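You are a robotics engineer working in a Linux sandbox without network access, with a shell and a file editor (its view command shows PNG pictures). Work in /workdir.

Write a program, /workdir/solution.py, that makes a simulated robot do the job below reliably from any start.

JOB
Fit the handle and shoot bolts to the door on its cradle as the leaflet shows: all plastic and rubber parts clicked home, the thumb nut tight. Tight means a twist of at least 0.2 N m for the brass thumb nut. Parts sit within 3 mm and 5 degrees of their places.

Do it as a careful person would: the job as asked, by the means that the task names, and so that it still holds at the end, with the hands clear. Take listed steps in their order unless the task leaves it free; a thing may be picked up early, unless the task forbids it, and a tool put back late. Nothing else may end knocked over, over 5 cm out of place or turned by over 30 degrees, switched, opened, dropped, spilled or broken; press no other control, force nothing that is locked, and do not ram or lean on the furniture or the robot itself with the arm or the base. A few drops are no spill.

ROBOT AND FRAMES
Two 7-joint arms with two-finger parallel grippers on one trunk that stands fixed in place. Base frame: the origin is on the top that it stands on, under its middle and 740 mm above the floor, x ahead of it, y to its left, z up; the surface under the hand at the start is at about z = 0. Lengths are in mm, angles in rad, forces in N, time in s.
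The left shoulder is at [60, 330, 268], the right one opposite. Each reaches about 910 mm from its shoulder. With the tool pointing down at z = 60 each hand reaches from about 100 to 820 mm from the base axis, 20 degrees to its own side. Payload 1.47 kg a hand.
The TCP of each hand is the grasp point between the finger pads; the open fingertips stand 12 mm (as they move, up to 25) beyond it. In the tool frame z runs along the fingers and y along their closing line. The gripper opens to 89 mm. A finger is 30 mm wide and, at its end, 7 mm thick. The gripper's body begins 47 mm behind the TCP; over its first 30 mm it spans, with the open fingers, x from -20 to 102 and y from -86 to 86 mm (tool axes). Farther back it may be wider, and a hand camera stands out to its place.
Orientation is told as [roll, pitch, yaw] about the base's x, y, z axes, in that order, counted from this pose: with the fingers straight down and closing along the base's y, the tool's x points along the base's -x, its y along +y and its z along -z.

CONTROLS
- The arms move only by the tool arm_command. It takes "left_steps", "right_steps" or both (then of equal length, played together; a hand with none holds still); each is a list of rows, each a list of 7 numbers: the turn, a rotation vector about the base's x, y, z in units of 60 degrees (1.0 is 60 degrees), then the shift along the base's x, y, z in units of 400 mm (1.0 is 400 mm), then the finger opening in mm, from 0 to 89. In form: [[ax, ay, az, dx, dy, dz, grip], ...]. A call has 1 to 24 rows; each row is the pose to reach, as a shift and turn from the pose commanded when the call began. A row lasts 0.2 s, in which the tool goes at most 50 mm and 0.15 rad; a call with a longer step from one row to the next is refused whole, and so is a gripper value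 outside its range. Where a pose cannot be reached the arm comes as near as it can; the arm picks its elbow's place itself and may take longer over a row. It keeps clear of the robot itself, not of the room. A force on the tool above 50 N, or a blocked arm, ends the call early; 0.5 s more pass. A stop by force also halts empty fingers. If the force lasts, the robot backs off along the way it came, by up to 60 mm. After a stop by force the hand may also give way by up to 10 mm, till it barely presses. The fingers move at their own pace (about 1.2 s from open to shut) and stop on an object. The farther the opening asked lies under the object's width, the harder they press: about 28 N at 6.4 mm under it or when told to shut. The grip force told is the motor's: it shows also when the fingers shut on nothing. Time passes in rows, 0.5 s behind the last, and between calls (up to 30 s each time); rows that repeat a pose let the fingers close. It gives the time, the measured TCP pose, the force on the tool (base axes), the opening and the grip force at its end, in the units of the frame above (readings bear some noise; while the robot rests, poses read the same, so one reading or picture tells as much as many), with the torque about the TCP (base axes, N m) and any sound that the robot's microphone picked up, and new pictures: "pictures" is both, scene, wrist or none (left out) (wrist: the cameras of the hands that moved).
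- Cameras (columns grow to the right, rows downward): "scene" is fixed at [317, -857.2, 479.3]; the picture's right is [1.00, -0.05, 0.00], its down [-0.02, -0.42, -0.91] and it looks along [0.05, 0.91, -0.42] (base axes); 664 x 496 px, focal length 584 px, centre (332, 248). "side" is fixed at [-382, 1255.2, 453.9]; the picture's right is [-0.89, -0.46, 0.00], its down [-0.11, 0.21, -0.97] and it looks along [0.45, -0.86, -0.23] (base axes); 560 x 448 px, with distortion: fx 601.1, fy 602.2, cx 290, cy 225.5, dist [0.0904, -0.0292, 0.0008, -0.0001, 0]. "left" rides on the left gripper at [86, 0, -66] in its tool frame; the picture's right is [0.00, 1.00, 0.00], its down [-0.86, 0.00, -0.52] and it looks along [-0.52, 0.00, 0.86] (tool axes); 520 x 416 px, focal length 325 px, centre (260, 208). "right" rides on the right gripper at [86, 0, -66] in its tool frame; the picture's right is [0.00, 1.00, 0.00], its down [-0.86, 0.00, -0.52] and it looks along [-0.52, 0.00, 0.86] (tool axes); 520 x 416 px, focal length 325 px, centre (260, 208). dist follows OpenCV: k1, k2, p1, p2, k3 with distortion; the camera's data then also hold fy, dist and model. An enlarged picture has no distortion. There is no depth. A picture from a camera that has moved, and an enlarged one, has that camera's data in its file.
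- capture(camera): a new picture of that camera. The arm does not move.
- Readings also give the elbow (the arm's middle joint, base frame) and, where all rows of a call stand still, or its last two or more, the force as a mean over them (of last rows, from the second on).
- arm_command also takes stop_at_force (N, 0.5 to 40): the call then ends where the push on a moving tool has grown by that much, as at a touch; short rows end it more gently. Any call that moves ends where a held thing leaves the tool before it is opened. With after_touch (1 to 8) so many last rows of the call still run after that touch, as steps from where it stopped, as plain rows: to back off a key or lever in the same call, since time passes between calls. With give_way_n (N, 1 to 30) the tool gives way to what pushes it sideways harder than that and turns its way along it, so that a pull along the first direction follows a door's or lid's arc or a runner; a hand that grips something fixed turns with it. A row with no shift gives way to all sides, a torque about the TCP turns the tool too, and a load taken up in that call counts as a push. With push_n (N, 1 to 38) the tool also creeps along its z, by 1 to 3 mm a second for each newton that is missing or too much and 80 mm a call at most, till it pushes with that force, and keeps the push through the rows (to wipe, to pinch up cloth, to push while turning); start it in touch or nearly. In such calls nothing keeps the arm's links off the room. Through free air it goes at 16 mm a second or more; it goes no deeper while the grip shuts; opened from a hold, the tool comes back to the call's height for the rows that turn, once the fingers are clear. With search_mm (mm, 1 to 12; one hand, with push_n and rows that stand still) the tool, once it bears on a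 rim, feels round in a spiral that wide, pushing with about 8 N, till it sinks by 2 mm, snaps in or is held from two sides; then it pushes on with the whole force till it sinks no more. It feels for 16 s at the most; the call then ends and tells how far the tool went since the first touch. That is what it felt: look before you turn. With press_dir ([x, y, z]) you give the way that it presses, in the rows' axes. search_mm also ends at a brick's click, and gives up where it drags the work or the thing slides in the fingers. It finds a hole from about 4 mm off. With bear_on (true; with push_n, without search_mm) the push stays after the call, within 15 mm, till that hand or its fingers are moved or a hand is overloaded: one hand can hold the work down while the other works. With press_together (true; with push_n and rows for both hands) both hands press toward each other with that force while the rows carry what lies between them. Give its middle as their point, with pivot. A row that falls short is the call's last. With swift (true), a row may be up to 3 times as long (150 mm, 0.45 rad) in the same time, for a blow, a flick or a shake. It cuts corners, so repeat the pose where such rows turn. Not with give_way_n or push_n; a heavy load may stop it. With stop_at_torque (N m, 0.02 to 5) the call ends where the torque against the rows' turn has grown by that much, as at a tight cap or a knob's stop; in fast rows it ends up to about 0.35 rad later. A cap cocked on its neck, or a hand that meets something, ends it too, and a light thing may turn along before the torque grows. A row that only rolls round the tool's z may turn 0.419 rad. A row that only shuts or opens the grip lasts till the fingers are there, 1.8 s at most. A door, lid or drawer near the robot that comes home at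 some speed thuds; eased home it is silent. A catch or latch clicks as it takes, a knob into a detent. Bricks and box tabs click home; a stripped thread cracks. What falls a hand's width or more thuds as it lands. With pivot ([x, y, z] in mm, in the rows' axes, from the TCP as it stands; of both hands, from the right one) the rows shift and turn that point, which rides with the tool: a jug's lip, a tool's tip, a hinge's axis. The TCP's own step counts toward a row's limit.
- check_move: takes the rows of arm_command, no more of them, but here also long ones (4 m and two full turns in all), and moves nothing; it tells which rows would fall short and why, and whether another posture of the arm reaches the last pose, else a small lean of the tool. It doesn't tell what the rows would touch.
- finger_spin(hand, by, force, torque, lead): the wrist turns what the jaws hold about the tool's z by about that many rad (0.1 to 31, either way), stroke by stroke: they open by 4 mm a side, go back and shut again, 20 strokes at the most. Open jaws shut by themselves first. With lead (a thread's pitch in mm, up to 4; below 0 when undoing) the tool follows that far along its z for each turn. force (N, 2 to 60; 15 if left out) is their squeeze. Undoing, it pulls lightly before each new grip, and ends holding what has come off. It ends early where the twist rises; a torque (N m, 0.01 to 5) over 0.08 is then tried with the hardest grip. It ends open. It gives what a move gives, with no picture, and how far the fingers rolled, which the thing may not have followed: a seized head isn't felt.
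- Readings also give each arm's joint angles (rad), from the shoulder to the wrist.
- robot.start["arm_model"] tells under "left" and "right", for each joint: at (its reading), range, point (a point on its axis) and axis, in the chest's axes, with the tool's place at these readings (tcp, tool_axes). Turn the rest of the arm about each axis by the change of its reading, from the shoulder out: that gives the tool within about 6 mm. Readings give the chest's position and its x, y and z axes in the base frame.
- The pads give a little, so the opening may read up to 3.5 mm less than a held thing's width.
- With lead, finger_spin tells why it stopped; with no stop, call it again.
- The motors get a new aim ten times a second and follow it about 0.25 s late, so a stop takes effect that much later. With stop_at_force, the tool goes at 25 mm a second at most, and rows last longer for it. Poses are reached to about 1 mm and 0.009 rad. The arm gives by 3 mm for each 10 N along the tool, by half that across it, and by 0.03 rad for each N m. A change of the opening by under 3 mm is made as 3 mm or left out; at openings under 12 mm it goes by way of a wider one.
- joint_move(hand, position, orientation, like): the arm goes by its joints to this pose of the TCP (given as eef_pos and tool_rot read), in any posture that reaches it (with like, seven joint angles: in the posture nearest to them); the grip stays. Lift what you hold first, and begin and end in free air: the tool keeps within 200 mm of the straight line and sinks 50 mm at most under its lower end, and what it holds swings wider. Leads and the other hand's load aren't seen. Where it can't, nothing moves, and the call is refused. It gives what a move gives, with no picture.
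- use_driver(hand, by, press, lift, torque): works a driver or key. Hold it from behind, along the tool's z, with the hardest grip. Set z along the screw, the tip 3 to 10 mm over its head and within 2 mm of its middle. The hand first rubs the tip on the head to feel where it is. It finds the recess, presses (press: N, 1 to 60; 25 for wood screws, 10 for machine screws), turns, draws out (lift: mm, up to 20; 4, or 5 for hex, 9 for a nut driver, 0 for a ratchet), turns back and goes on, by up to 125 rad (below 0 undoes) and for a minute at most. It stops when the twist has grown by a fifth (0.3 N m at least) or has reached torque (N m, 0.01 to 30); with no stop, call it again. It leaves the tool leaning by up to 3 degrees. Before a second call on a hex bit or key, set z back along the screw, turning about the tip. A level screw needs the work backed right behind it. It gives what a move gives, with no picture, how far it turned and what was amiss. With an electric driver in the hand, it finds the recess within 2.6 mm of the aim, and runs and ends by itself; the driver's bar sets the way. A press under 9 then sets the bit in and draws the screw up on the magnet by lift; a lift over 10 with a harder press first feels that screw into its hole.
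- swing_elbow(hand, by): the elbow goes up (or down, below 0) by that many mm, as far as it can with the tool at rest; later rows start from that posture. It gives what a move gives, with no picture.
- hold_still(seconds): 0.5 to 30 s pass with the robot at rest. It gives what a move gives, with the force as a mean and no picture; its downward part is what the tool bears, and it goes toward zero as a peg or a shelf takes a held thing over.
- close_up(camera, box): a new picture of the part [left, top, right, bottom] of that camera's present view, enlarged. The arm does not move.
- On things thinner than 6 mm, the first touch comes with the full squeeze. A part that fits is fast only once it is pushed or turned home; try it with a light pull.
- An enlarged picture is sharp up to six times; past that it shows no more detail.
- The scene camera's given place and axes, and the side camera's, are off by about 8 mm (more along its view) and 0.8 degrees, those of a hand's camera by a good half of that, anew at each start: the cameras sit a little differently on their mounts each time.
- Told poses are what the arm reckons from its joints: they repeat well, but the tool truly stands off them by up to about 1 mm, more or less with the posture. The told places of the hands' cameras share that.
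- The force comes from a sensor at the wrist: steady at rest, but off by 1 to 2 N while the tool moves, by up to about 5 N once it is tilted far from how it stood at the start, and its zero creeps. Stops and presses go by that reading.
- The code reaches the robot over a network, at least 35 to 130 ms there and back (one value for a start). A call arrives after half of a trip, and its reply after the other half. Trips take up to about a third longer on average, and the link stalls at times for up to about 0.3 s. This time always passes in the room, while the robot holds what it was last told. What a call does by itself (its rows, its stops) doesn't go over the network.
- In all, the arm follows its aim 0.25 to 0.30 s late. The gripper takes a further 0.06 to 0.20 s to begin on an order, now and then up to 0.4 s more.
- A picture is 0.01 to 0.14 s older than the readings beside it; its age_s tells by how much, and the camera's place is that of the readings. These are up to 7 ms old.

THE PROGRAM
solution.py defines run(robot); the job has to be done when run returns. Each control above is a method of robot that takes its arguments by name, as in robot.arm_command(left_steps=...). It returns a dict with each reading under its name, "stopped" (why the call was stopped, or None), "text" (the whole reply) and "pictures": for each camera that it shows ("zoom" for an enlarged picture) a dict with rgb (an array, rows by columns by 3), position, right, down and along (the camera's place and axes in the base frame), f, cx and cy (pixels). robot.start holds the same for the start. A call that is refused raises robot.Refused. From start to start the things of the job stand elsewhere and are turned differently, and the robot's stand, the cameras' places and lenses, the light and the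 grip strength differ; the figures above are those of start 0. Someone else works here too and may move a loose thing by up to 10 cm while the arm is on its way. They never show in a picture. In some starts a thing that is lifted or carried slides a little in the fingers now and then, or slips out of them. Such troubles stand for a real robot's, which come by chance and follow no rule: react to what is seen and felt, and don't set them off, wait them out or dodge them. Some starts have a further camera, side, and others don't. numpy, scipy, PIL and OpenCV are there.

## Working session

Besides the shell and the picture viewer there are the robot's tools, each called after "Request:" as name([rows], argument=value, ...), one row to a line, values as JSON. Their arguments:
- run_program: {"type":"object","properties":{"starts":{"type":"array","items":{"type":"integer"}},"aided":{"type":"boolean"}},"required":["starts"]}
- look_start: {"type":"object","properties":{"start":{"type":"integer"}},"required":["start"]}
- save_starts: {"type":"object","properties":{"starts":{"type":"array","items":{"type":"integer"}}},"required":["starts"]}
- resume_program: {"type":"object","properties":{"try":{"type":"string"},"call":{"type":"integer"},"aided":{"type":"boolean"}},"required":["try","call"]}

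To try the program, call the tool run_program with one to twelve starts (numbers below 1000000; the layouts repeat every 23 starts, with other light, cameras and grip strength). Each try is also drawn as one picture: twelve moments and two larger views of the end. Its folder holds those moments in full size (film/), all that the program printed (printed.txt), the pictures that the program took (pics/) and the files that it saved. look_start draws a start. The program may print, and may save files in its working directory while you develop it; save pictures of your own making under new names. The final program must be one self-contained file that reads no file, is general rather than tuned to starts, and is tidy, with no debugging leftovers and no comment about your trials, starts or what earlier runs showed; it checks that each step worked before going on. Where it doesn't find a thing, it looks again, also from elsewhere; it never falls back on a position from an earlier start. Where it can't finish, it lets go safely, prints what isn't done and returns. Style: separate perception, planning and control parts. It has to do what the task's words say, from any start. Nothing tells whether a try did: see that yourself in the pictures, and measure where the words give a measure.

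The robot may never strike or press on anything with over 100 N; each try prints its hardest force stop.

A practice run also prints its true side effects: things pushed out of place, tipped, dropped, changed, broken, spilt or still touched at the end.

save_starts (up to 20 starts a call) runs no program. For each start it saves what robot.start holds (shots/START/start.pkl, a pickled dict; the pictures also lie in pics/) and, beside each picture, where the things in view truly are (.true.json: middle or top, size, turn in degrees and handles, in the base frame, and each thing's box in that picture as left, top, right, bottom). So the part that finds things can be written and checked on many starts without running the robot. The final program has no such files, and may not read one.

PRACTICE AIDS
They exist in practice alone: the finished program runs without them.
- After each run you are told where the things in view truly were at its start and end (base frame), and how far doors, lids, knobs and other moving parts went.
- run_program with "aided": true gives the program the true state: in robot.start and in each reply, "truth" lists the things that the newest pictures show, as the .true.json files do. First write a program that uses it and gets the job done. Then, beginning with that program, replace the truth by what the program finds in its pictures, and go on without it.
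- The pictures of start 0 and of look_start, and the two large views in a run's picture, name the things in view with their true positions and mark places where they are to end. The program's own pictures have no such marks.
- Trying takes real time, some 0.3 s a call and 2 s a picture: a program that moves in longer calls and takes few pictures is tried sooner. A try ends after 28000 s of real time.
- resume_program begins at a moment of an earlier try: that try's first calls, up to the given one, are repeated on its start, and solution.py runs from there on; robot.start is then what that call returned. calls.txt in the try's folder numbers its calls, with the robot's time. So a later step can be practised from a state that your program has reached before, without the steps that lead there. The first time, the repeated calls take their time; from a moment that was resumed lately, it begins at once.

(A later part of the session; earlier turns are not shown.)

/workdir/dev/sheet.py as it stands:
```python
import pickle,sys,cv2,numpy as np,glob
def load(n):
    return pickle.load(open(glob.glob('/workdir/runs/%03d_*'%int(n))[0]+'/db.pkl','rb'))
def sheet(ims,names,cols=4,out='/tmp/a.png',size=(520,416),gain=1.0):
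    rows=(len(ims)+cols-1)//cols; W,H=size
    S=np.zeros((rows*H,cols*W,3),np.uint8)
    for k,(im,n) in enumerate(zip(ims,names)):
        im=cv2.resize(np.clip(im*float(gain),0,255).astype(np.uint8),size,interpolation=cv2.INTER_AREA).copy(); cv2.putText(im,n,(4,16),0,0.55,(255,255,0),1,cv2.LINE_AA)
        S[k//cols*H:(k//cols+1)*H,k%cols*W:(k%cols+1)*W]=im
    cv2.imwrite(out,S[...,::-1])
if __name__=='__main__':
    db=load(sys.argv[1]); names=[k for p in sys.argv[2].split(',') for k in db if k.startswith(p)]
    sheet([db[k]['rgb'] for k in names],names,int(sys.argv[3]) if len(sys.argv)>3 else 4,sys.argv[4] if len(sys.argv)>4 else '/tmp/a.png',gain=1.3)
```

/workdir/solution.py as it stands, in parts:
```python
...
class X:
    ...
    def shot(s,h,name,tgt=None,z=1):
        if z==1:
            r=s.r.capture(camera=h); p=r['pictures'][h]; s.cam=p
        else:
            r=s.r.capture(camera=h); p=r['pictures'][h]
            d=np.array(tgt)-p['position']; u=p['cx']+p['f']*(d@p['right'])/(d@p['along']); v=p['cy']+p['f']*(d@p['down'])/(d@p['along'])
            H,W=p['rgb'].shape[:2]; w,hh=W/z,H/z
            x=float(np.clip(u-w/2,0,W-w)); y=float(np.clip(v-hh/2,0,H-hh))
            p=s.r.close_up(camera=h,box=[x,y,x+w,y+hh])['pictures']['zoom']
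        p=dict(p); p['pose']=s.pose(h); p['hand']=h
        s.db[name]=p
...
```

View /tmp/a.png

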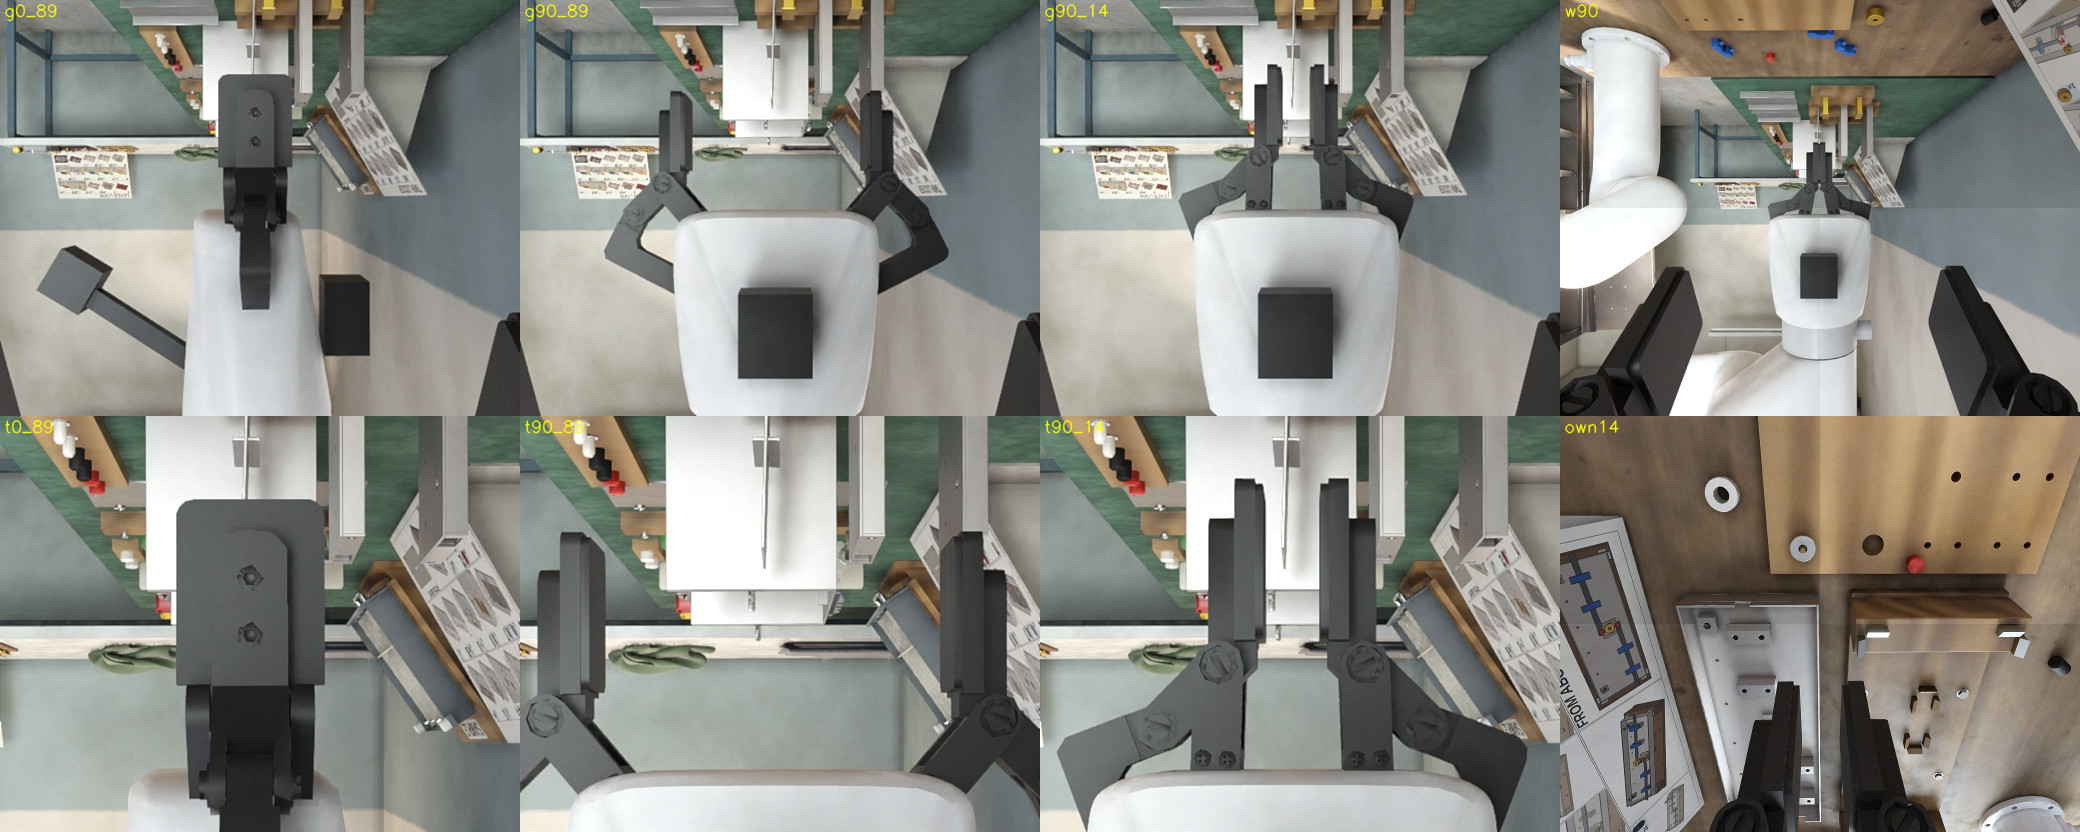

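```bash
mkdir -p /workdir/src; cd /workdir
cat > src/10_geometry.py <<'EOF'
"""Fits a handle and shoot bolts to a door on its cradle, in the order of the leaflet.

Parts of this file: geometry, shapes of the things, perception, planning, control, the job.
Lengths are in mm, angles in rad; poses are 4x4 matrices in the base frame.
"""
import itertools
from collections import namedtuple

import cv2
import numpy as np
from scipy.spatial.transform import Rotation

# ======================================================================================
# Geometry
# ======================================================================================

PI = np.pi
X, Y, Z = np.eye(3)
TOOL_DOWN = np.diag([-1.0, 1.0, -1.0])


def unit(v):
    v = np.asarray(v, float)
    return v / np.maximum(np.linalg.norm(v, axis=-1, keepdims=True), 1e-9)


def turn(vector):
    """Rotation matrix of a rotation vector."""
    return cv2.Rodrigues(np.asarray(vector, float))[0]


def turn_vector(matrix):
    return Rotation.from_matrix(matrix).as_rotvec()


def pose(rotation=None, position=None):
    T = np.eye(4)
    if rotation is not None:
        T[:3, :3] = rotation
    if position is not None:
        T[:3, 3] = position
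    return T


def at(x=0.0, y=0.0, z=0.0, yaw=0.0):
    return pose(turn(yaw * Z), (x, y, z))


def inverse(T):
    return pose(T[:3, :3].T, -T[:3, :3].T @ T[:3, 3])


def apply(T, points):
    return np.asarray(points, float) @ T[:3, :3].T + T[:3, 3]


def shifted(T, shift):
    return pose(T[:3, :3], T[:3, 3] + shift)


def moved(T, step):
    """T turned about its own origin by step[:3] and shifted by step[3:], in base axes."""
    return pose(turn(step[:3]) @ T[:3, :3], T[:3, 3] + step[3:])


def difference(A, B):
    """The step that takes pose B to pose A."""
    return np.r_[turn_vector(A[:3, :3] @ B[:3, :3].T), A[:3, 3] - B[:3, 3]]


def distance(A, B):
    return float(np.linalg.norm(A[:3, 3] - B[:3, 3]))


def angle(a, b):
    return float(np.arccos(np.clip(unit(a) @ unit(b), -1, 1)))


def align(a, b):
    """The smallest rotation that takes direction a to direction b."""
    axis = np.cross(a, b)
    if np.linalg.norm(axis) < 1e-6:
        axis = np.cross(a, X if abs(unit(a)[0]) < 0.9 else Y)
    return turn(unit(axis) * angle(a, b))


def yaw_of(T):
    return float(np.arctan2(T[1, 0], T[0, 0]))


def wrap(a, period=2 * PI):
    return (a + period / 2) % period - period / 2


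class Solids:
    """A set of convex bodies, each given by its planes as rows (normal, offset)."""

    def __init__(self, bodies=()):
        self.bodies = list(bodies)
        self.planes = np.vstack(self.bodies) if self.bodies else np.zeros((0, 4))
        self.starts = np.cumsum([0] + [len(b) for b in self.bodies[:-1]])

    def __add__(self, other):
        return Solids(self.bodies + other.bodies)

    def placed(self, T):
        normals = self.planes[:, :3] @ T[:3, :3].T
        planes = np.c_[normals, self.planes[:, 3] + normals @ T[:3, 3]]
        return Solids(np.split(planes, self.starts[1:]) if self.bodies else ())

    def gaps(self, points):
        """How far each point lies outside each body (below 0 inside)."""
        heights = points @ self.planes[:, :3].T - self.planes[:, 3]
        return np.maximum.reduceat(heights, self.starts, axis=1)

    def near(self, centre, radius):
        if not self.bodies:
            return self
        return Solids(itertools.compress(self.bodies, self.gaps(np.array([centre]))[0] < radius))

    def clearance(self, points):
        return self.gaps(points).min(axis=1) if self.bodies else np.full(len(points), 1e3)

    def hide(self, points, eye, margin=0.0):
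        """Which points cannot be seen from the eye; the margin swells the bodies."""
        if not self.bodies or not len(points):
            return np.zeros(len(points), bool)
        room = self.planes[:, 3] + margin - points @ self.planes[:, :3].T
        rate = (eye - points) @ self.planes[:, :3].T
        rate[np.abs(rate) < 1e-9] = 1e-9
        crossing = room / rate
        enter = np.maximum.reduceat(np.where(rate < 0, crossing, 0.0), self.starts, axis=1)
        leave = np.minimum.reduceat(np.where(rate > 0, crossing, 1.0), self.starts, axis=1)
        return (np.maximum(enter, 0) < np.minimum(leave, 1)).any(axis=1)


class Shape:
    """A thing's convex bodies, and points along the edges that it shows in a picture."""

    def __init__(self, spacing=2.0):
        self.spacing = spacing
        self.points, self.tangents = np.zeros((0, 3)), np.zeros((0, 3))
        self.walls = np.zeros((0, 5))  # points on axes of round walls, with radius and flare
        self.solids = Solids()

    def _add(self, points, tangents):
        self.points = np.vstack([self.points, points])
        self.tangents = np.vstack([self.tangents, tangents])
        return self

    def _fractions(self, length):
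        count = max(2, int(round(length / self.spacing)))
        return (np.arange(count) + 0.5) / count

    def line(self, a, b):
        a, b = np.array(a, float), np.array(b, float)
        s = self._fractions(np.linalg.norm(b - a))
        return self._add(a + s[:, None] * (b - a), np.tile(unit(b - a), (len(s), 1)))

    def outline(self, polygon, z):
        for a, b in zip(polygon, polygon[1:] + polygon[:1]):
            self.line((*a, z), (*b, z))
        return self

    def circle(self, r, z, x=0.0, y=0.0):
        a = 2 * PI * self._fractions(max(2 * PI * r, 12 * self.spacing))
        return self._add(np.c_[x + r * np.cos(a), y + r * np.sin(a), z + 0 * a],
                         np.c_[-np.sin(a), np.cos(a), 0 * a])

    def prism(self, polygon, z0, z1, edges="top foot sides"):
        """A convex polygon, anticlockwise, raised from z0 to z1."""
        corners = np.array(polygon, float)
        normals = unit((np.roll(corners, -1, axis=0) - corners)[:, ::-1] * (1, -1))
        sides = np.c_[normals, np.zeros(len(corners)), (normals * corners).sum(axis=1)]
        self.solids += Solids([np.vstack([sides, (0, 0, 1, z1), (0, 0, -1, -z0)])])
        if "top" in edges:
            self.outline(polygon, z1)
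        if "foot" in edges:
            self.outline(polygon, z0)
        if "sides" in edges:
            for corner in polygon:
                self.line((*corner, z0), (*corner, z1))
        return self

    def box(self, x0, x1, y0, y1, z0, z1, edges="top foot sides"):
        return self.prism(rectangle(x0, x1, y0, y1), z0, z1, edges)

    def cone(self, r0, z0, r1, z1, x=0.0, y=0.0, edges="top foot sides", facets=20):
        flare = (r1 - r0) / (z1 - z0)
        a = 2 * PI * np.arange(facets) / facets
        sides = np.c_[np.cos(a), np.sin(a), -flare + 0 * a,
                      r0 * np.cos(PI / facets) - flare * z0 + x * np.cos(a) + y * np.sin(a)]
        sides /= np.hypot(1, flare)
        self.solids += Solids([np.vstack([sides, (0, 0, 1, z1), (0, 0, -1, -z0)])])
        if "top" in edges:
            self.circle(r1, z1, x, y)
        if "foot" in edges:
            self.circle(r0, z0, x, y)
        if "sides" in edges:
            s = self._fractions(2 * (z1 - z0))
            self.walls = np.vstack([self.walls, np.c_[x + 0 * s, y + 0 * s, z0 + s * (z1 - z0),
                                                      r0 + s * (r1 - r0), flare + 0 * s]])
        return self

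    def cylinder(self, r, z0, z1, x=0.0, y=0.0, edges="top foot sides", facets=20):
        return self.cone(r, z0, r, z1, x, y, edges, facets)

    def join(self, other, T):
        """Adds a shape without round walls at pose T."""
        self.solids += other.solids.placed(T)
        return self._add(apply(T, other.points), other.tangents @ T[:3, :3].T)

    def edges(self, eye):
        """Edge points and tangents, with the contours of round walls as seen from the eye."""
        points, tangents = [self.points], [self.tangents]
        axis, radius, flare = self.walls[:, :3], self.walls[:, 3], self.walls[:, 4]
        sight = eye - axis
        cosine = (radius + flare * sight[:, 2]) / np.maximum(np.hypot(sight[:, 0], sight[:, 1]), 1e-6)
        shown = np.abs(cosine) < 1
        for side in (-1, 1):
            a = np.arctan2(sight[:, 1], sight[:, 0]) + side * np.arccos(np.clip(cosine, -1, 1))
            outward = np.c_[np.cos(a), np.sin(a), 0 * a]
            points.append((axis + radius[:, None] * outward)[shown])
            tangents.append(unit(Z + flare[:, None] * outward)[shown])
        return np.vstack(points), np.vstack(tangents)


def rectangle(x0, x1, y0, y1):
    (x0, x1), (y0, y1) = sorted((x0, x1)), sorted((y0, y1))
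    return [(x0, y0), (x1, y0), (x1, y1), (x0, y1)]


EOF
cat > src/30_fit.py <<'EOF'
# ======================================================================================
# Perception
# ======================================================================================

class View:
    """A picture with its camera's pose, and the bodies of the hand that stand in its way."""

    def __init__(self, picture, correction=None, blockers=None):
        axes = np.c_[picture["right"], picture["down"], picture["along"]]
        self.told = pose(Rotation.from_matrix(axes).as_matrix(), picture["position"])
        self.pose = self.told if correction is None else self.told @ correction
        self.f, self.centre = picture["f"], np.array([picture["cx"], picture["cy"]]) - 0.5
        self.rgb = picture["rgb"]
        self.size = np.array(self.rgb.shape[1::-1])
        self.blockers = blockers or Solids()
        self._blurred = {}

    @property
    def eye(self):
        return self.pose[:3, 3]

    def project(self, points):
        local = (points - self.eye) @ self.pose[:3, :3]
        return self.centre + self.f * local[..., :2] / np.maximum(local[..., 2:], 1e-3)

    def rays(self, pixels):
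        flat = (np.atleast_2d(pixels) - self.centre) / self.f
        return unit(np.c_[flat, np.ones(len(flat))] @ self.pose[:3, :3].T)

    def on_level(self, pixels, z):
        rays = self.rays(pixels)
        return self.eye + rays * (z - self.eye[2]) / np.minimum(rays[:, 2:], -0.05)

    def covers(self, points, border=3):
        pixels = self.project(points)
        return ((pixels > border) & (pixels < self.size - 1 - border)).all(axis=-1)

    def pixel_size(self, point):
        return max(float((point - self.eye) @ self.pose[:3, 2]), 1.0) / self.f

    def colours(self, points, blur=0.8):
        """The colours at these points in space, from a picture smoothed over so many pixels."""
        level = int(np.clip(round(2 * np.log2(blur / 0.8)), 0, 7))
        if level not in self._blurred:
            self._blurred[level] = cv2.GaussianBlur(self.rgb.astype(np.float32), (0, 0), 0.8 * 2 ** (level / 2))
        pixels = self.project(points).astype(np.float32).reshape(len(points), -1, 2)
        values = cv2.remap(self._blurred[level], pixels, None, cv2.INTER_LINEAR, borderMode=cv2.BORDER_REPLICATE)
        return values.reshape(*points.shape[:-1], 3)


Fit = namedtuple("Fit", "pose score seen")
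Fit.__doc__ = "A pose, the share of the edges in sight that the pictures confirm, and their count."


def edges_in_sight(shape, T, view, others=None):
    """Edge points of a shape at pose T that a view should show, with their tangents."""
    eye = apply(inverse(T), view.eye)
    points, tangents = shape.edges(eye)
    shown = ~shape.solids.hide(points, eye, -0.12)
    points, tangents = apply(T, points[shown]), tangents[shown] @ T[:3, :3].T
    shown = view.covers(points) & (np.abs((tangents * unit(points - view.eye)).sum(axis=1)) < 0.96)
    points, tangents = points[shown], tangents[shown]
    shown = ~view.blockers.hide(points, view.eye, 0.4)
    if others is not None:
        shown &= ~others.hide(points, view.eye, -0.2)
    return points[shown], tangents[shown]


def find_edges(view, points, tangents, reach):
    """Looks across each edge point, within a reach, for the likeliest step in colour.

    Returns the directions looked in, the offsets found and how clear each step is (0 to 1).
    """
    pixel = view.pixel_size(points.mean(axis=0))
    pitch = max(reach / 8, 0.6 * pixel)
    half = max(int(round(reach / pitch)), 2) + 2
    offsets = np.arange(-half, half + 1) * pitch
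    across = unit(np.cross(tangents, points - view.eye))
    along = np.array([-1.0, 0.0, 1.0]) * max(1.3 * pixel, 0.3)
    grid = (points[:, None, None] + offsets[None, :, None, None] * across[:, None, None]
            + along[None, None, :, None] * tangents[:, None, None])
    blur = max(0.8, 0.8 * pitch / pixel)
    colours = view.colours(grid, blur)
    profile = colours.mean(axis=2)
    slope = np.linalg.norm(profile[:, 2:] - profile[:, :-2], axis=2) / (2 * pitch / pixel)
    drift = np.linalg.norm(colours[:, 1:-1, 2] - colours[:, 1:-1, 0], axis=2) / (2 * along[2] / pixel)
    slope = np.maximum(slope - drift, 0) * np.hypot(blur, 1.0) / (profile[:, 1:-1].mean(axis=2) + 50)
    peak = (slope[:, 1:-1] >= slope[:, :-2]) & (slope[:, 1:-1] > slope[:, 2:])
    clarity = slope[:, 1:-1] ** 2 / (slope[:, 1:-1] ** 2 + 0.045 ** 2)
    merit = peak * clarity * slope[:, 1:-1] ** 0.3 * np.exp(-(offsets[2:-2] / offsets[-3]) ** 2)
    rows, best = np.arange(len(points)), merit.argmax(axis=1)
    before, top, after = (slope[rows, best + k] for k in range(3))
    between = np.clip(0.5 * (before - after) / np.minimum(before - 2 * top + after, -1e-9), -0.5, 0.5)
    return across, offsets[2:-2][best] + between * pitch, (peak * clarity)[rows, best]


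def fit(shape, T, views, slack, reaches=(3.0, 1.5, 0.8, 0.4), others=None, axes=None):
    """Moves a shape from pose T till its edges lie on those in the pictures.

    slack tells how far the pose may be off T: three turns, then three shifts, about and
    along the given axes (those of the base frame if left out).
    """
    basis = np.kron(np.eye(2), np.eye(3) if axes is None else axes)
    prior = basis @ np.diag(1 / np.square(slack)) @ basis.T
    start, score, seen = T, 0.0, 0
    for reach in np.repeat(reaches, 2):
        found = []
        for view in views:
            points, tangents = edges_in_sight(shape, T, view, others)
            if len(points):
                floor = max(0.12, 0.6 * view.pixel_size(T[:3, 3]))
                found.append((points, *find_edges(view, points, tangents, reach), np.full(len(points), floor)))
        if sum(len(f[0]) for f in found) < 8:
            return Fit(T, 0.0, 0)
        points, across, offsets, clarity, floor = (np.concatenate(column) for column in zip(*found))
        jacobian = np.c_[np.cross(points - T[:3, 3], across), across]
        drift, step = difference(T, start), np.zeros(6)
        for share in (1.0, 0.6, 0.4, 0.3):
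            scale = np.maximum(share * reach, floor)
            weights = clarity / (1 + ((offsets - jacobian @ step) / scale) ** 2) ** 2 / (2 * scale) ** 2
            step = np.linalg.solve(jacobian.T @ (weights[:, None] * jacobian) + prior,
                                   jacobian.T @ (weights * offsets) - prior @ drift)
        T = moved(T, step)
        misses = (offsets - jacobian @ step) / np.maximum(2 * floor, 0.35)
        score, seen = float(np.mean(clarity * np.exp(-misses ** 2))), len(points)
    return Fit(T, score, seen)


EOF
cat > dev/lib.py <<'EOF'
import glob,pickle,sys,json
for _f in sorted(glob.glob('/workdir/src/*.py')): exec(compile(open(_f).read(),_f,'exec'))
sys.path.insert(0,'/workdir/dev')
from sheet import load,sheet
np.set_printoptions(precision=2,suppress=True,linewidth=170)
def draw(view,items,scale=1,others=None):
    im=cv2.resize(view.rgb,None,fx=scale,fy=scale,interpolation=cv2.INTER_CUBIC).copy()
    for shape,T in items:
        P,t=edges_in_sight(shape,T,view,others)
        for u in view.project(P): cv2.circle(im,tuple(int(v) for v in ((u+.5)*scale-.5)*16),10,(0,255,0),-1,cv2.LINE_AA,4)
    return im
def tri(obs):
    A=np.zeros((3,3));b=np.zeros(3)
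    for v,u in obs:
        d=v.rays(np.array(u,float))[0];M=np.eye(3)-np.outer(d,d);A+=M;b+=M@v.eye
    return np.linalg.solve(A,b)
def measure(build,dims,free,T,groups,slack,reaches=(2,1,.6,.4,.3),corr=None,others=None,perview=0,verbose=True):
    """fit dims+pose (+ per-hand camera corrections)"""
    dims=dict(dims); T0=T; hands=list(corr) if corr else []
    nv=len(groups); n=6+len(free)+6*len(hands)+(3*nv if perview else 0); off=np.zeros((nv,3))
    for reach in np.repeat(reaches,3):
        S=build(**dims); S2=[build(**{**dims,k:dims[k]+1e-4}) for k in free]
        J=[];r=[];w=[];fl=[]
        for iv,v in enumerate(groups):
            if corr and v.hand in corr: v.pose=v.told@corr[v.hand]
            Tv=shifted(T,off[iv])
            eye=apply(inverse(Tv),v.eye); P,t=S.edges(eye)
            Pw=apply(Tv,P); tw=t@T[:3,:3].T
            ok=~S.solids.hide(P,eye,-.12)&v.covers(Pw)&~v.blockers.hide(Pw,v.eye,1)&(np.abs((tw*unit(Pw-v.eye)).sum(1))<.96)
            if others is not None: ok&=~others.hide(Pw,v.eye,-.2)
            if not ok.any(): continue
            a,o,c=find_edges(v,Pw[ok],tw[ok],reach)
            j=np.zeros((ok.sum(),n)); j[:,:6]=np.c_[np.cross(Pw[ok]-T[:3,3],a),a]
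            for k,s2 in enumerate(S2):
                P2=s2.edges(eye)[0]
                if len(P2)==len(P): j[:,6+k]=(((P2-P)[ok]@T[:3,:3].T)*a).sum(1)/1e-4
            if corr and v.hand in corr:
                k=6+len(free)+6*hands.index(v.hand); R=v.pose[:3,:3]
                j[:,k:k+6]=-np.c_[np.cross(Pw[ok]-v.eye,a)@R,a@R]
            if perview: k=n-3*nv+3*iv; j[:,k:k+3]=a
            J.append(j);r.append(o);w.append(c);fl.append(np.full(len(o),max(.08,.5*v.pixel_size(T[:3,3]))))
        J=np.vstack(J);r=np.concatenate(r);c=np.concatenate(w);fl=np.concatenate(fl)
        pr=np.r_[1/np.square(slack),np.full(len(free),.3),np.tile([1e2]*3+[.01]*3,len(hands)),np.full(3*nv if perview else 0,1/(perview or 1)**2)]
        dr=np.zeros(n); dr[:6]=difference(T,T0)
        if perview: dr[n-3*nv:]=off.ravel()
        st=np.zeros(n)
        for sh in (1,.6,.4,.3):
            sc=np.maximum(sh*reach,fl); W=c/(1+((r-J@st)/sc)**2)**2/(2*sc)**2
            st=np.linalg.solve(J.T@(W[:,None]*J)+np.diag(pr),J.T@(W*r)-pr*dr)
        T=moved(T,st[:6])
        for k,f in enumerate(free): dims[f]+=st[6+k]
        for i,h in enumerate(hands):
            k=6+len(free)+6*i; corr[h]=corr[h]@pose(turn(st[k:k+3]),st[k+3:k+6])
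        if perview: off+=st[n-3*nv:].reshape(-1,3)
    res=r-J@st
    if verbose:
        print('pose',T[:3,3],np.degrees(turn_vector(T[:3,:3])),'score %.2f'%np.mean(c*np.exp(-(res/.35)**2)),'medres %.3f'%np.median(np.abs(res[c>.5])))
        print({k:round(float(dims[k]),2) for k in free})
        for h in hands: print(h,np.degrees(turn_vector(corr[h][:3,:3])),corr[h][:3,3])
        if perview: print('off',off.round(2).tolist())
    return T,dims,off
def views(db,prefix,corr=None):
    out=[]
    for k,p in db.items():
        if k.startswith(prefix) and k[len(prefix):].lstrip('_').replace('_','').lstrip('-').isdigit() or k==prefix:
            v=View(p,corr[p['hand']] if corr else None); v.hand=p['hand']; v.name=k; v.tool=pose(p['pose'][1],p['pose'][0]); v.p=p
            b=Shape(50).box(-17,17,43,75,-50,13).box(-17,17,-75,-43,-50,13); v.blockers=b.solids.placed(v.tool); out.append(v)
    return out
EOF
cat > dev/m1.py <<'EOF'
from lib import *
db=load(6); a=views(db,'door_top')[0]; b=views(db,'cradle_top')[0]; c=views(db,'cradle_obl')[0]
for n,ua,ub,uc in [('b1',(1003,480),(983,956),(1160,678)),('b1b',(1001,564),(982,1027),(1205,711)),('b0',(1227,477),(1189,953),(1354,547)),('b2',(557,613),(576,1069),(946,903)),('b2b',(560,694),(579,1138),(988,924)),('buf',(1234,765),(1197,1191),(1522,655)),('hole',(778,584),(779,1028),(1055,791)),('dot',(883,764),(875,1178),(1221,801)),('dot2',(1073,761),(1051,1176),(1371,716))]:
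    print(n,tri([(a,ua),(b,ub),(c,uc)]))
print(a.on_level([(178,434),(1374,421),(1344,832),(216,845)],26))
print(a.on_level([(197,638),(201,684),(1368,494),(1365,542)],26))
print(a.on_level([(976,454),(1030,454),(1027,588),(975,589)],16))
print(a.on_level([(717,523),(839,523),(839,645),(718,645)],5))
for n,ub,uc in [('hex',(589,423),(495,647)),('hex',(1059,422),(783,302)),('hex',(600,770),(766,786)),('hex',(1046,768),(1079,535)),('lab',(740,757),(841,711)),('lab',(906,793),(982,635)),('corner',(319,366),(343,757)),('corner',(349,821),(674,895)),('top',(252,350),(303,846)),('top',(289,863),(669,982))]:
    print(n,tri([(b,ub),(c,uc)]))
EOF
cd dev; python3 m1.py
```

```text
b1 [400.   179.21  24.33]
b1b [426.08 179.43  24.36]
b0 [399.02 249.75  23.74]
b2 [441.54  38.66  25.9 ]
b2b [467.61  38.95  26.22]
buf [493.68 261.01  17.57]
hole [433.72 108.97  12.53]
dot [495.95 144.95   8.73]
dot2 [494.88 210.27   8.72]
[[386.46 -76.29  26.  ]
 [381.64 292.55  26.  ]
 [513.65 294.61  26.  ]
 [519.07 -75.24  26.  ]]
[[450.25 -75.74  26.  ]
 [465.17 -75.7   26.  ]
 [403.93 292.68  26.  ]
 [418.85 293.07  26.  ]]
[[391.67 172.27  16.  ]
 [391.63 189.53  16.  ]
 [434.68 190.25  16.  ]
 [435.05 173.31  16.  ]]
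[[414.29  88.63   5.  ]
 [414.19 129.39   5.  ]
 [455.51 129.86   5.  ]
 [455.62  88.69   5.  ]]
hex [220.11  47.77  21.32]
hex [219.69 199.01  17.74]
hex [334.41  48.84  22.99]
hex [335.02 199.23  19.29]
lab [330.88  95.67  19.93]
lab [343.76 151.98  18.55]
corner [202.85 -37.03  22.27]
corner [352.89 -37.81  20.28]
top [202.74 -37.45  61.25]
top [352.73 -37.52  60.51]
```

```bash
cd /workdir/dev; cat > m2.py <<'EOF'
from lib import *
def door(W=65,L=180,H=26,fl=1.5,hx=-15,hr=9,pz=5,pw=20,off=20,y1=70,y2=140,sp=13,bz=17,bw=8,bl=21,br=2.9,ux=47,uy=150,uz=11,uw=9,ur=3.8,dx=47,dz=1.5,dr=2,t=1.5,nw=7,nz=18,d1=35,d2=100):
    s=Shape(2.5)
    s.box(-W,W,-L,L,0,fl,'foot')
    for k in(-1,1):
        s.box(k*W,k*(W-t),-L,L,0,H,''); s.line((k*W,-L,H),(k*W,L,H))
        c=hx-k*off
        s.box(-W,c-nw,k*L,k*(L-t),0,H,'').box(c+nw,W,k*L,k*(L-t),0,H,'').box(-W,W,k*L,k*(L-t),0,nz,'')
        s.line((-W,k*L,H),(c-nw,k*L,H)).line((c+nw,k*L,H),(W,k*L,H)).line((c-nw,k*L,nz),(c+nw,k*L,nz))
        for j in(-1,1): s.line((c+j*nw,k*(L-.7),nz),(c+j*nw,k*(L-.7),H)); s.line((j*W,k*L,0),(j*W,k*L,H))
        for y in(y1,y2):
            s.box(c-bl,c+bl,k*y-bw,k*y+bw,fl,bz,'top sides')
            for j in(-1,1): s.circle(br,bz,c+j*sp,k*y)
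        s.box(ux-uw,ux+uw,k*uy-uw,k*uy+uw,fl,uz,'top sides').circle(ur,uz,ux,k*uy)
        for y in(d1,d2): s.circle(dr,dz,dx,k*y)
    s.box(hx-pw,hx+pw,-pw,pw,fl,pz,'top').circle(hr,pz,hx,0)
    return s
import inspect
def defaults(f): return {k:float(v.default) for k,v in inspect.signature(f).parameters.items()}
if __name__=='__main__':
    db=load(7); db6=load(6)
    V=views(db,'cal')+views(db6,'door_top')+views(db6,'door_obl'); 
    d=defaults(door)
    # coarse per view
    T0=at(444,110,0); corr={'left':np.eye(4),'right':np.eye(4)}
    T,d,_=measure(door,d,[],T0,V,[.01,.01,.05,5,5,3],reaches=(9,7,5,4,3,2),corr=corr)
    free=[k for k in d if k not in('fl','t','L','H')]
    T,d,_=measure(door,d,free,T,V,[.01,.01,.05,5,5,3],reaches=(3,2,1.5,1,.7,.5),corr=corr,perview=.5)
    T,d,off=measure(door,d,free+['L','H'],T,V,[.01,.01,.05,5,5,3],reaches=(1,.7,.5,.4),corr=corr,perview=.5)
    pickle.dump(corr,open('corr0.pkl','wb'))
    cv2.imwrite('/tmp/a.png',draw(V[-1],[(door(**d),shifted(T,off[-1]))])[100:900,...,::-1])
EOF
time python3 m2.py
```

```text
pose [444.74 109.48   0.86] [0.05 0.18 0.28] score 0.45 medres 0.278
{}
left [0.11 0.24 0.29] [  0.72   0.79 -12.26]
right [0.45 0.23 0.46] [-0.71 -2.64  7.4 ]
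pose [444.89 109.54   0.21] [-0.04 -0.09  0.45] score 0.69 medres 0.100
{'W': 65.0, 'hx': -15.05, 'hr': 8.93, 'pz': 6.02, 'pw': 20.0, 'off': 20.05, 'y1': 69.96, 'y2': 139.94, 'sp': 12.98, 'bz': 18.41, 'bw': 8.08, 'bl': 20.95, 'br': 2.53, 'ux': 45.91, 'uy': 149.81, 'uz': 12.22, 'uw': 8.98, 'ur': 3.5, 'dx': 46.93, 'dz': 2.34, 'dr': 1.96, 'nw': 6.89, 'nz': 18.37, 'd1': 34.99, 'd2': 99.92}
left [0.17 0.04 0.06] [  1.99   1.13 -11.99]
right [0.24 0.29 0.26] [-0.97 -3.87  7.66]
off [[-0.28, 0.17, 0.03], [-0.21, 0.26, 0.37], [-0.08, -0.05, 0.32], [-0.02, -0.18, -0.41], [0.25, -0.41, 0.2], [-0.25, 0.03, -0.64], [-0.35, 0.26, 0.2], [0.23, -0.2, -0.15], [0.69, 0.16, 0.33], [-0.29, -0.16, -0.15], [0.05, -0.4, 0.03], [0.08, 0.21, -0.31], [-0.02, -0.62, -0.07], [0.14, 0.09, -0.02], [-0.36, 0.3, -0.06], [0.42, 0.54, 0.33]]
pose [444.89 109.55   1.67] [-0.03 -0.05  0.46] score 0.69 medres 0.092
{'W': 65.29, 'hx': -15.09, 'hr': 8.96, 'pz': 4.49, 'pw': 20.08, 'off': 20.14, 'y1': 70.23, 'y2': 140.48, 'sp': 13.03, 'bz': 16.91, 'bw': 8.12, 'bl': 21.05, 'br': 2.54, 'ux': 46.12, 'uy': 150.4, 'uz': 10.74, 'uw': 9.01, 'ur': 3.52, 'dx': 47.08, 'dz': 1.21, 'dr': 1.96, 'nw': 6.9, 'nz': 16.85, 'd1': 35.09, 'd2': 100.21, 'L': 180.72, 'H': 24.53}
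left [0.17 0.05 0.06] [  1.94   1.13 -13.2 ]
right [0.25 0.3  0.25] [-1.06 -3.79  6.48]
off [[-0.24, 0.18, 0.11], [-0.23, 0.24, 0.43], [-0.1, -0.03, 0.35], [-0.02, -0.13, -0.4], [0.23, -0.44, 0.24], [-0.23, 0.02, -0.6], [-0.21, 0.23, -0.06], [0.22, -0.19, -0.16], [0.67, 0.15, 0.34], [-0.32, -0.13, -0.13], [0.0, -0.41, -0.01], [0.05, 0.15, -0.28], [-0.01, -0.59, -0.05], [0.14, 0.09, -0.04], [-0.41, 0.3, -0.03], [0.46, 0.56, 0.35]]
real	0m11.354s
user	0m16.463s
sys	0m0.812s
```

View /tmp/a.png

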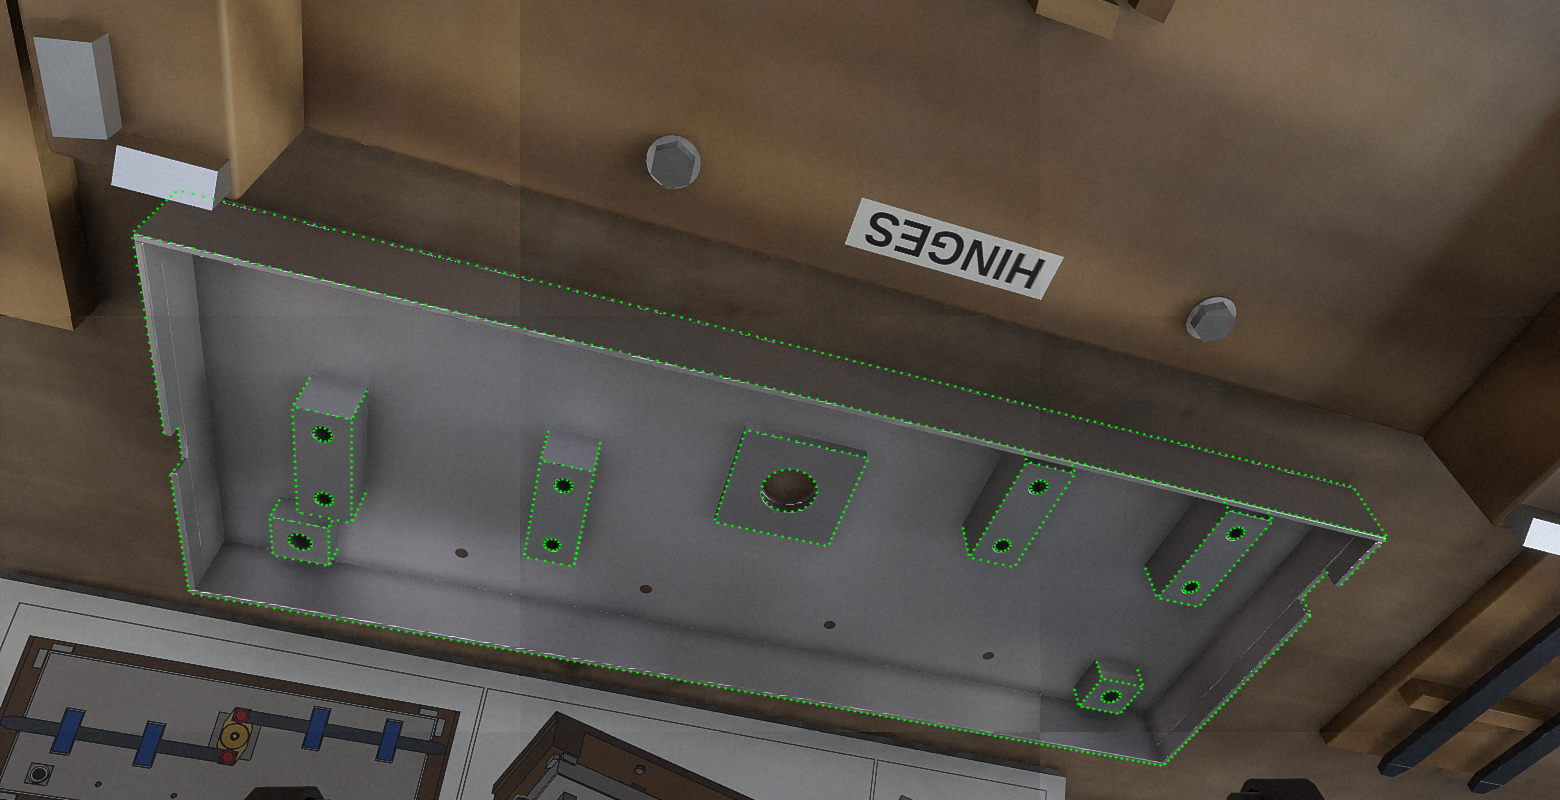

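```bash
cd /workdir/dev; cat > m3.py <<'EOF'
from lib import *
from m2 import door,defaults
db=load(7); db6=load(6)
V=views(db,'cal')+views(db6,'door_top')+views(db6,'door_obl')
corr=pickle.load(open('corr0.pkl','rb'))
d=defaults(door); d.update(pz=6,bz=18.4,br=2.5,ux=46,uz=12.2,ur=3.5,dz=2.3,nz=18.4,fl=2)
T,d,off=measure(door,d,[],at(444.9,109.5,0,0.008),V,[.0005,.0005,.05,5,5,3],reaches=(2,1,.7,.5,.4),corr=corr,perview=.5)
pickle.dump(corr,open('corr0.pkl','wb'))
a=views(db6,'door_top',corr)[0]; b=views(db6,'cradle_top',corr)[0]; c=views(db6,'cradle_obl',corr)[0]; e=views(db6,'board_top',corr)[0]
for n,ub,uc in [('hex',(589,423),(495,647)),('hex',(1059,422),(783,302)),('hex',(600,770),(766,786)),('hex',(1046,768),(1079,535)),('lab',(740,757),(841,711)),('lab',(906,793),(982,635)),('corner',(319,366),(343,757)),('corner',(349,821),(674,895)),('top',(252,350),(303,846)),('top',(289,863),(669,982))]:
    print(n,tri([(b,ub),(c,uc)]))
print('top',b.on_level([(252,350),(289,863),(1410,347),(1366,857),(1533,347),(1481,857),(129,350)],53))
print('tabs',b.on_level([(600,510),(660,510),(660,527),(603,586),(661,604),(796,509),(852,526),(796,585),(852,604),(553,529),(574,586),(862,528),(881,584)],19))
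print('cg',b.on_level([(133,381),(165,381),(138,452),(171,452),(164,353),(231,353),(178,379),(251,379),(208,870),(276,870),(214,845),(278,845),(1382,839),(1445,839),(1387,864),(1450,864)],63))
print('board',e.on_level([(573,127),(1149,122),(1116,940),(602,945),(668,190),(861,188),(1054,187),(670,287),(861,285),(1052,284),(1048,406),(1045,497),(674,455),(860,454),(1040,656)],14), e.on_level([(1043,860)],24))
print('cg3',tri([(b,(208,870)),(a,(143,291)),(e,(1353,737))]),tri([(b,(276,870)),(a,(220,291)),(e,(1430,737))]),tri([(b,(214,845)),(a,(148,267)),(e,(1349,709))]))
print('base',e.on_level([(1213,189),(1190,703)],12), a.on_level([(205,337),(1466,326)],12))
EOF
python3 m3.py; python3 -c "
from lib import *
db=load(6)
a=db['door_top']['rgb'][170:330,80:280]; b=db['board_top']['rgb'][600:760,1260:1460]; c=db['cradle_obl']['rgb'][490:650,640:840]; d=db['cradle_obl']['rgb'][920:1080,520:720]
sheet([a,b,c,d],['','','',''],4,size=(400,320),gain=1.5)"
```

```text
pose [444.88 109.52   0.19] [-0.02 -0.03  0.42] score 0.68 medres 0.105
{}
left [0.18 0.03 0.1 ] [  2.03   1.2  -12.  ]
right [0.27 0.29 0.3 ] [-1.02 -3.7   7.65]
off [[-0.29, 0.17, 0.04], [-0.24, 0.27, 0.38], [-0.06, -0.05, 0.31], [0.0, -0.15, -0.45], [0.24, -0.41, 0.17], [-0.24, -0.02, -0.61], [-0.34, 0.22, 0.25], [0.23, -0.21, -0.19], [0.68, 0.16, 0.36], [-0.3, -0.14, -0.14], [0.04, -0.39, -0.0], [0.06, 0.19, -0.3], [-0.01, -0.6, -0.08], [0.13, 0.1, 0.01], [-0.35, 0.32, -0.08], [0.44, 0.55, 0.32]]
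hex [218.1   50.13  15.69]
hex [217.85 199.52  14.7 ]
hex [331.18  50.64  16.64]
hex [331.43 199.44  15.35]
lab [327.6   97.14  14.33]
lab [340.21 152.82  13.76]
corner [200.9  -33.83  15.81]
corner [349.6  -35.62  12.78]
top [200.83 -34.7   54.11]
top [349.58 -35.77  52.45]
top [[200.44 -35.4   53.  ]
 [348.71 -35.81  53.  ]
 [199.97 285.27  53.  ]
 [347.85 285.25  53.  ]
 [200.   319.5   53.  ]
 [347.95 319.69  53.  ]
 [200.4  -69.3   53.  ]]
tabs [[245.34  53.42  19.  ]
 [245.37  72.46  19.  ]
 [250.75  72.36  19.  ]
 [269.58  53.72  19.  ]
 [275.44  72.23  19.  ]
 [245.13 115.67  19.  ]
 [250.54 133.51  19.  ]
 [269.38 115.69  19.  ]
 [275.56 133.74  19.  ]
 [251.32  38.3   19.  ]
 [269.56  44.42  19.  ]
 [251.18 136.71  19.  ]
 [269.11 143.    19.  ]]
cg [[209.8  -62.57  63.  ]
 [209.81 -54.03  63.  ]
 [228.51 -62.98  63.  ]
 [228.52 -54.09  63.  ]
 [202.53 -53.65  63.  ]
 [202.55 -35.84  63.  ]
 [209.29 -50.52  63.  ]
 [209.32 -31.04  63.  ]
 [346.75 -53.95  63.  ]
 [346.82 -34.47  63.  ]
 [339.27 -51.61  63.  ]
 [339.33 -33.35  63.  ]
 [338.5  283.07  63.  ]
 [338.56 301.21  63.  ]
 [346.02 285.16  63.  ]
 [346.07 303.36  63.  ]]
board [[ 183.23 -254.89   14.  ]
 [ 183.13  -95.11   14.  ]
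 [ 423.29  -95.05   14.  ]
 [ 423.05 -255.11   14.  ]
 [ 200.03 -229.01   14.  ]
 [ 199.92 -175.05   14.  ]
 [ 200.08 -121.01   14.  ]
 [ 226.15 -229.1    14.  ]
 [ 226.05 -174.99   14.  ]
 [ 226.23 -120.8    14.  ]
 [ 260.11 -120.96   14.  ]
 [ 286.14 -121.09   14.  ]
 [ 273.05 -229.1    14.  ]
 [ 273.26 -175.17   14.  ]
 [ 333.25 -121.25   14.  ]] [[ 392.99 -121.4    24.  ]]
cg3 [347.13 -54.65  61.48] [347.23 -35.01  61.36] [340.63 -54.35  58.54]
base [[200.39 -75.52  12.  ]
 [348.52 -74.77  12.  ]] [[351.88 -67.49  12.  ]
 [349.06 323.95  12.  ]]
```

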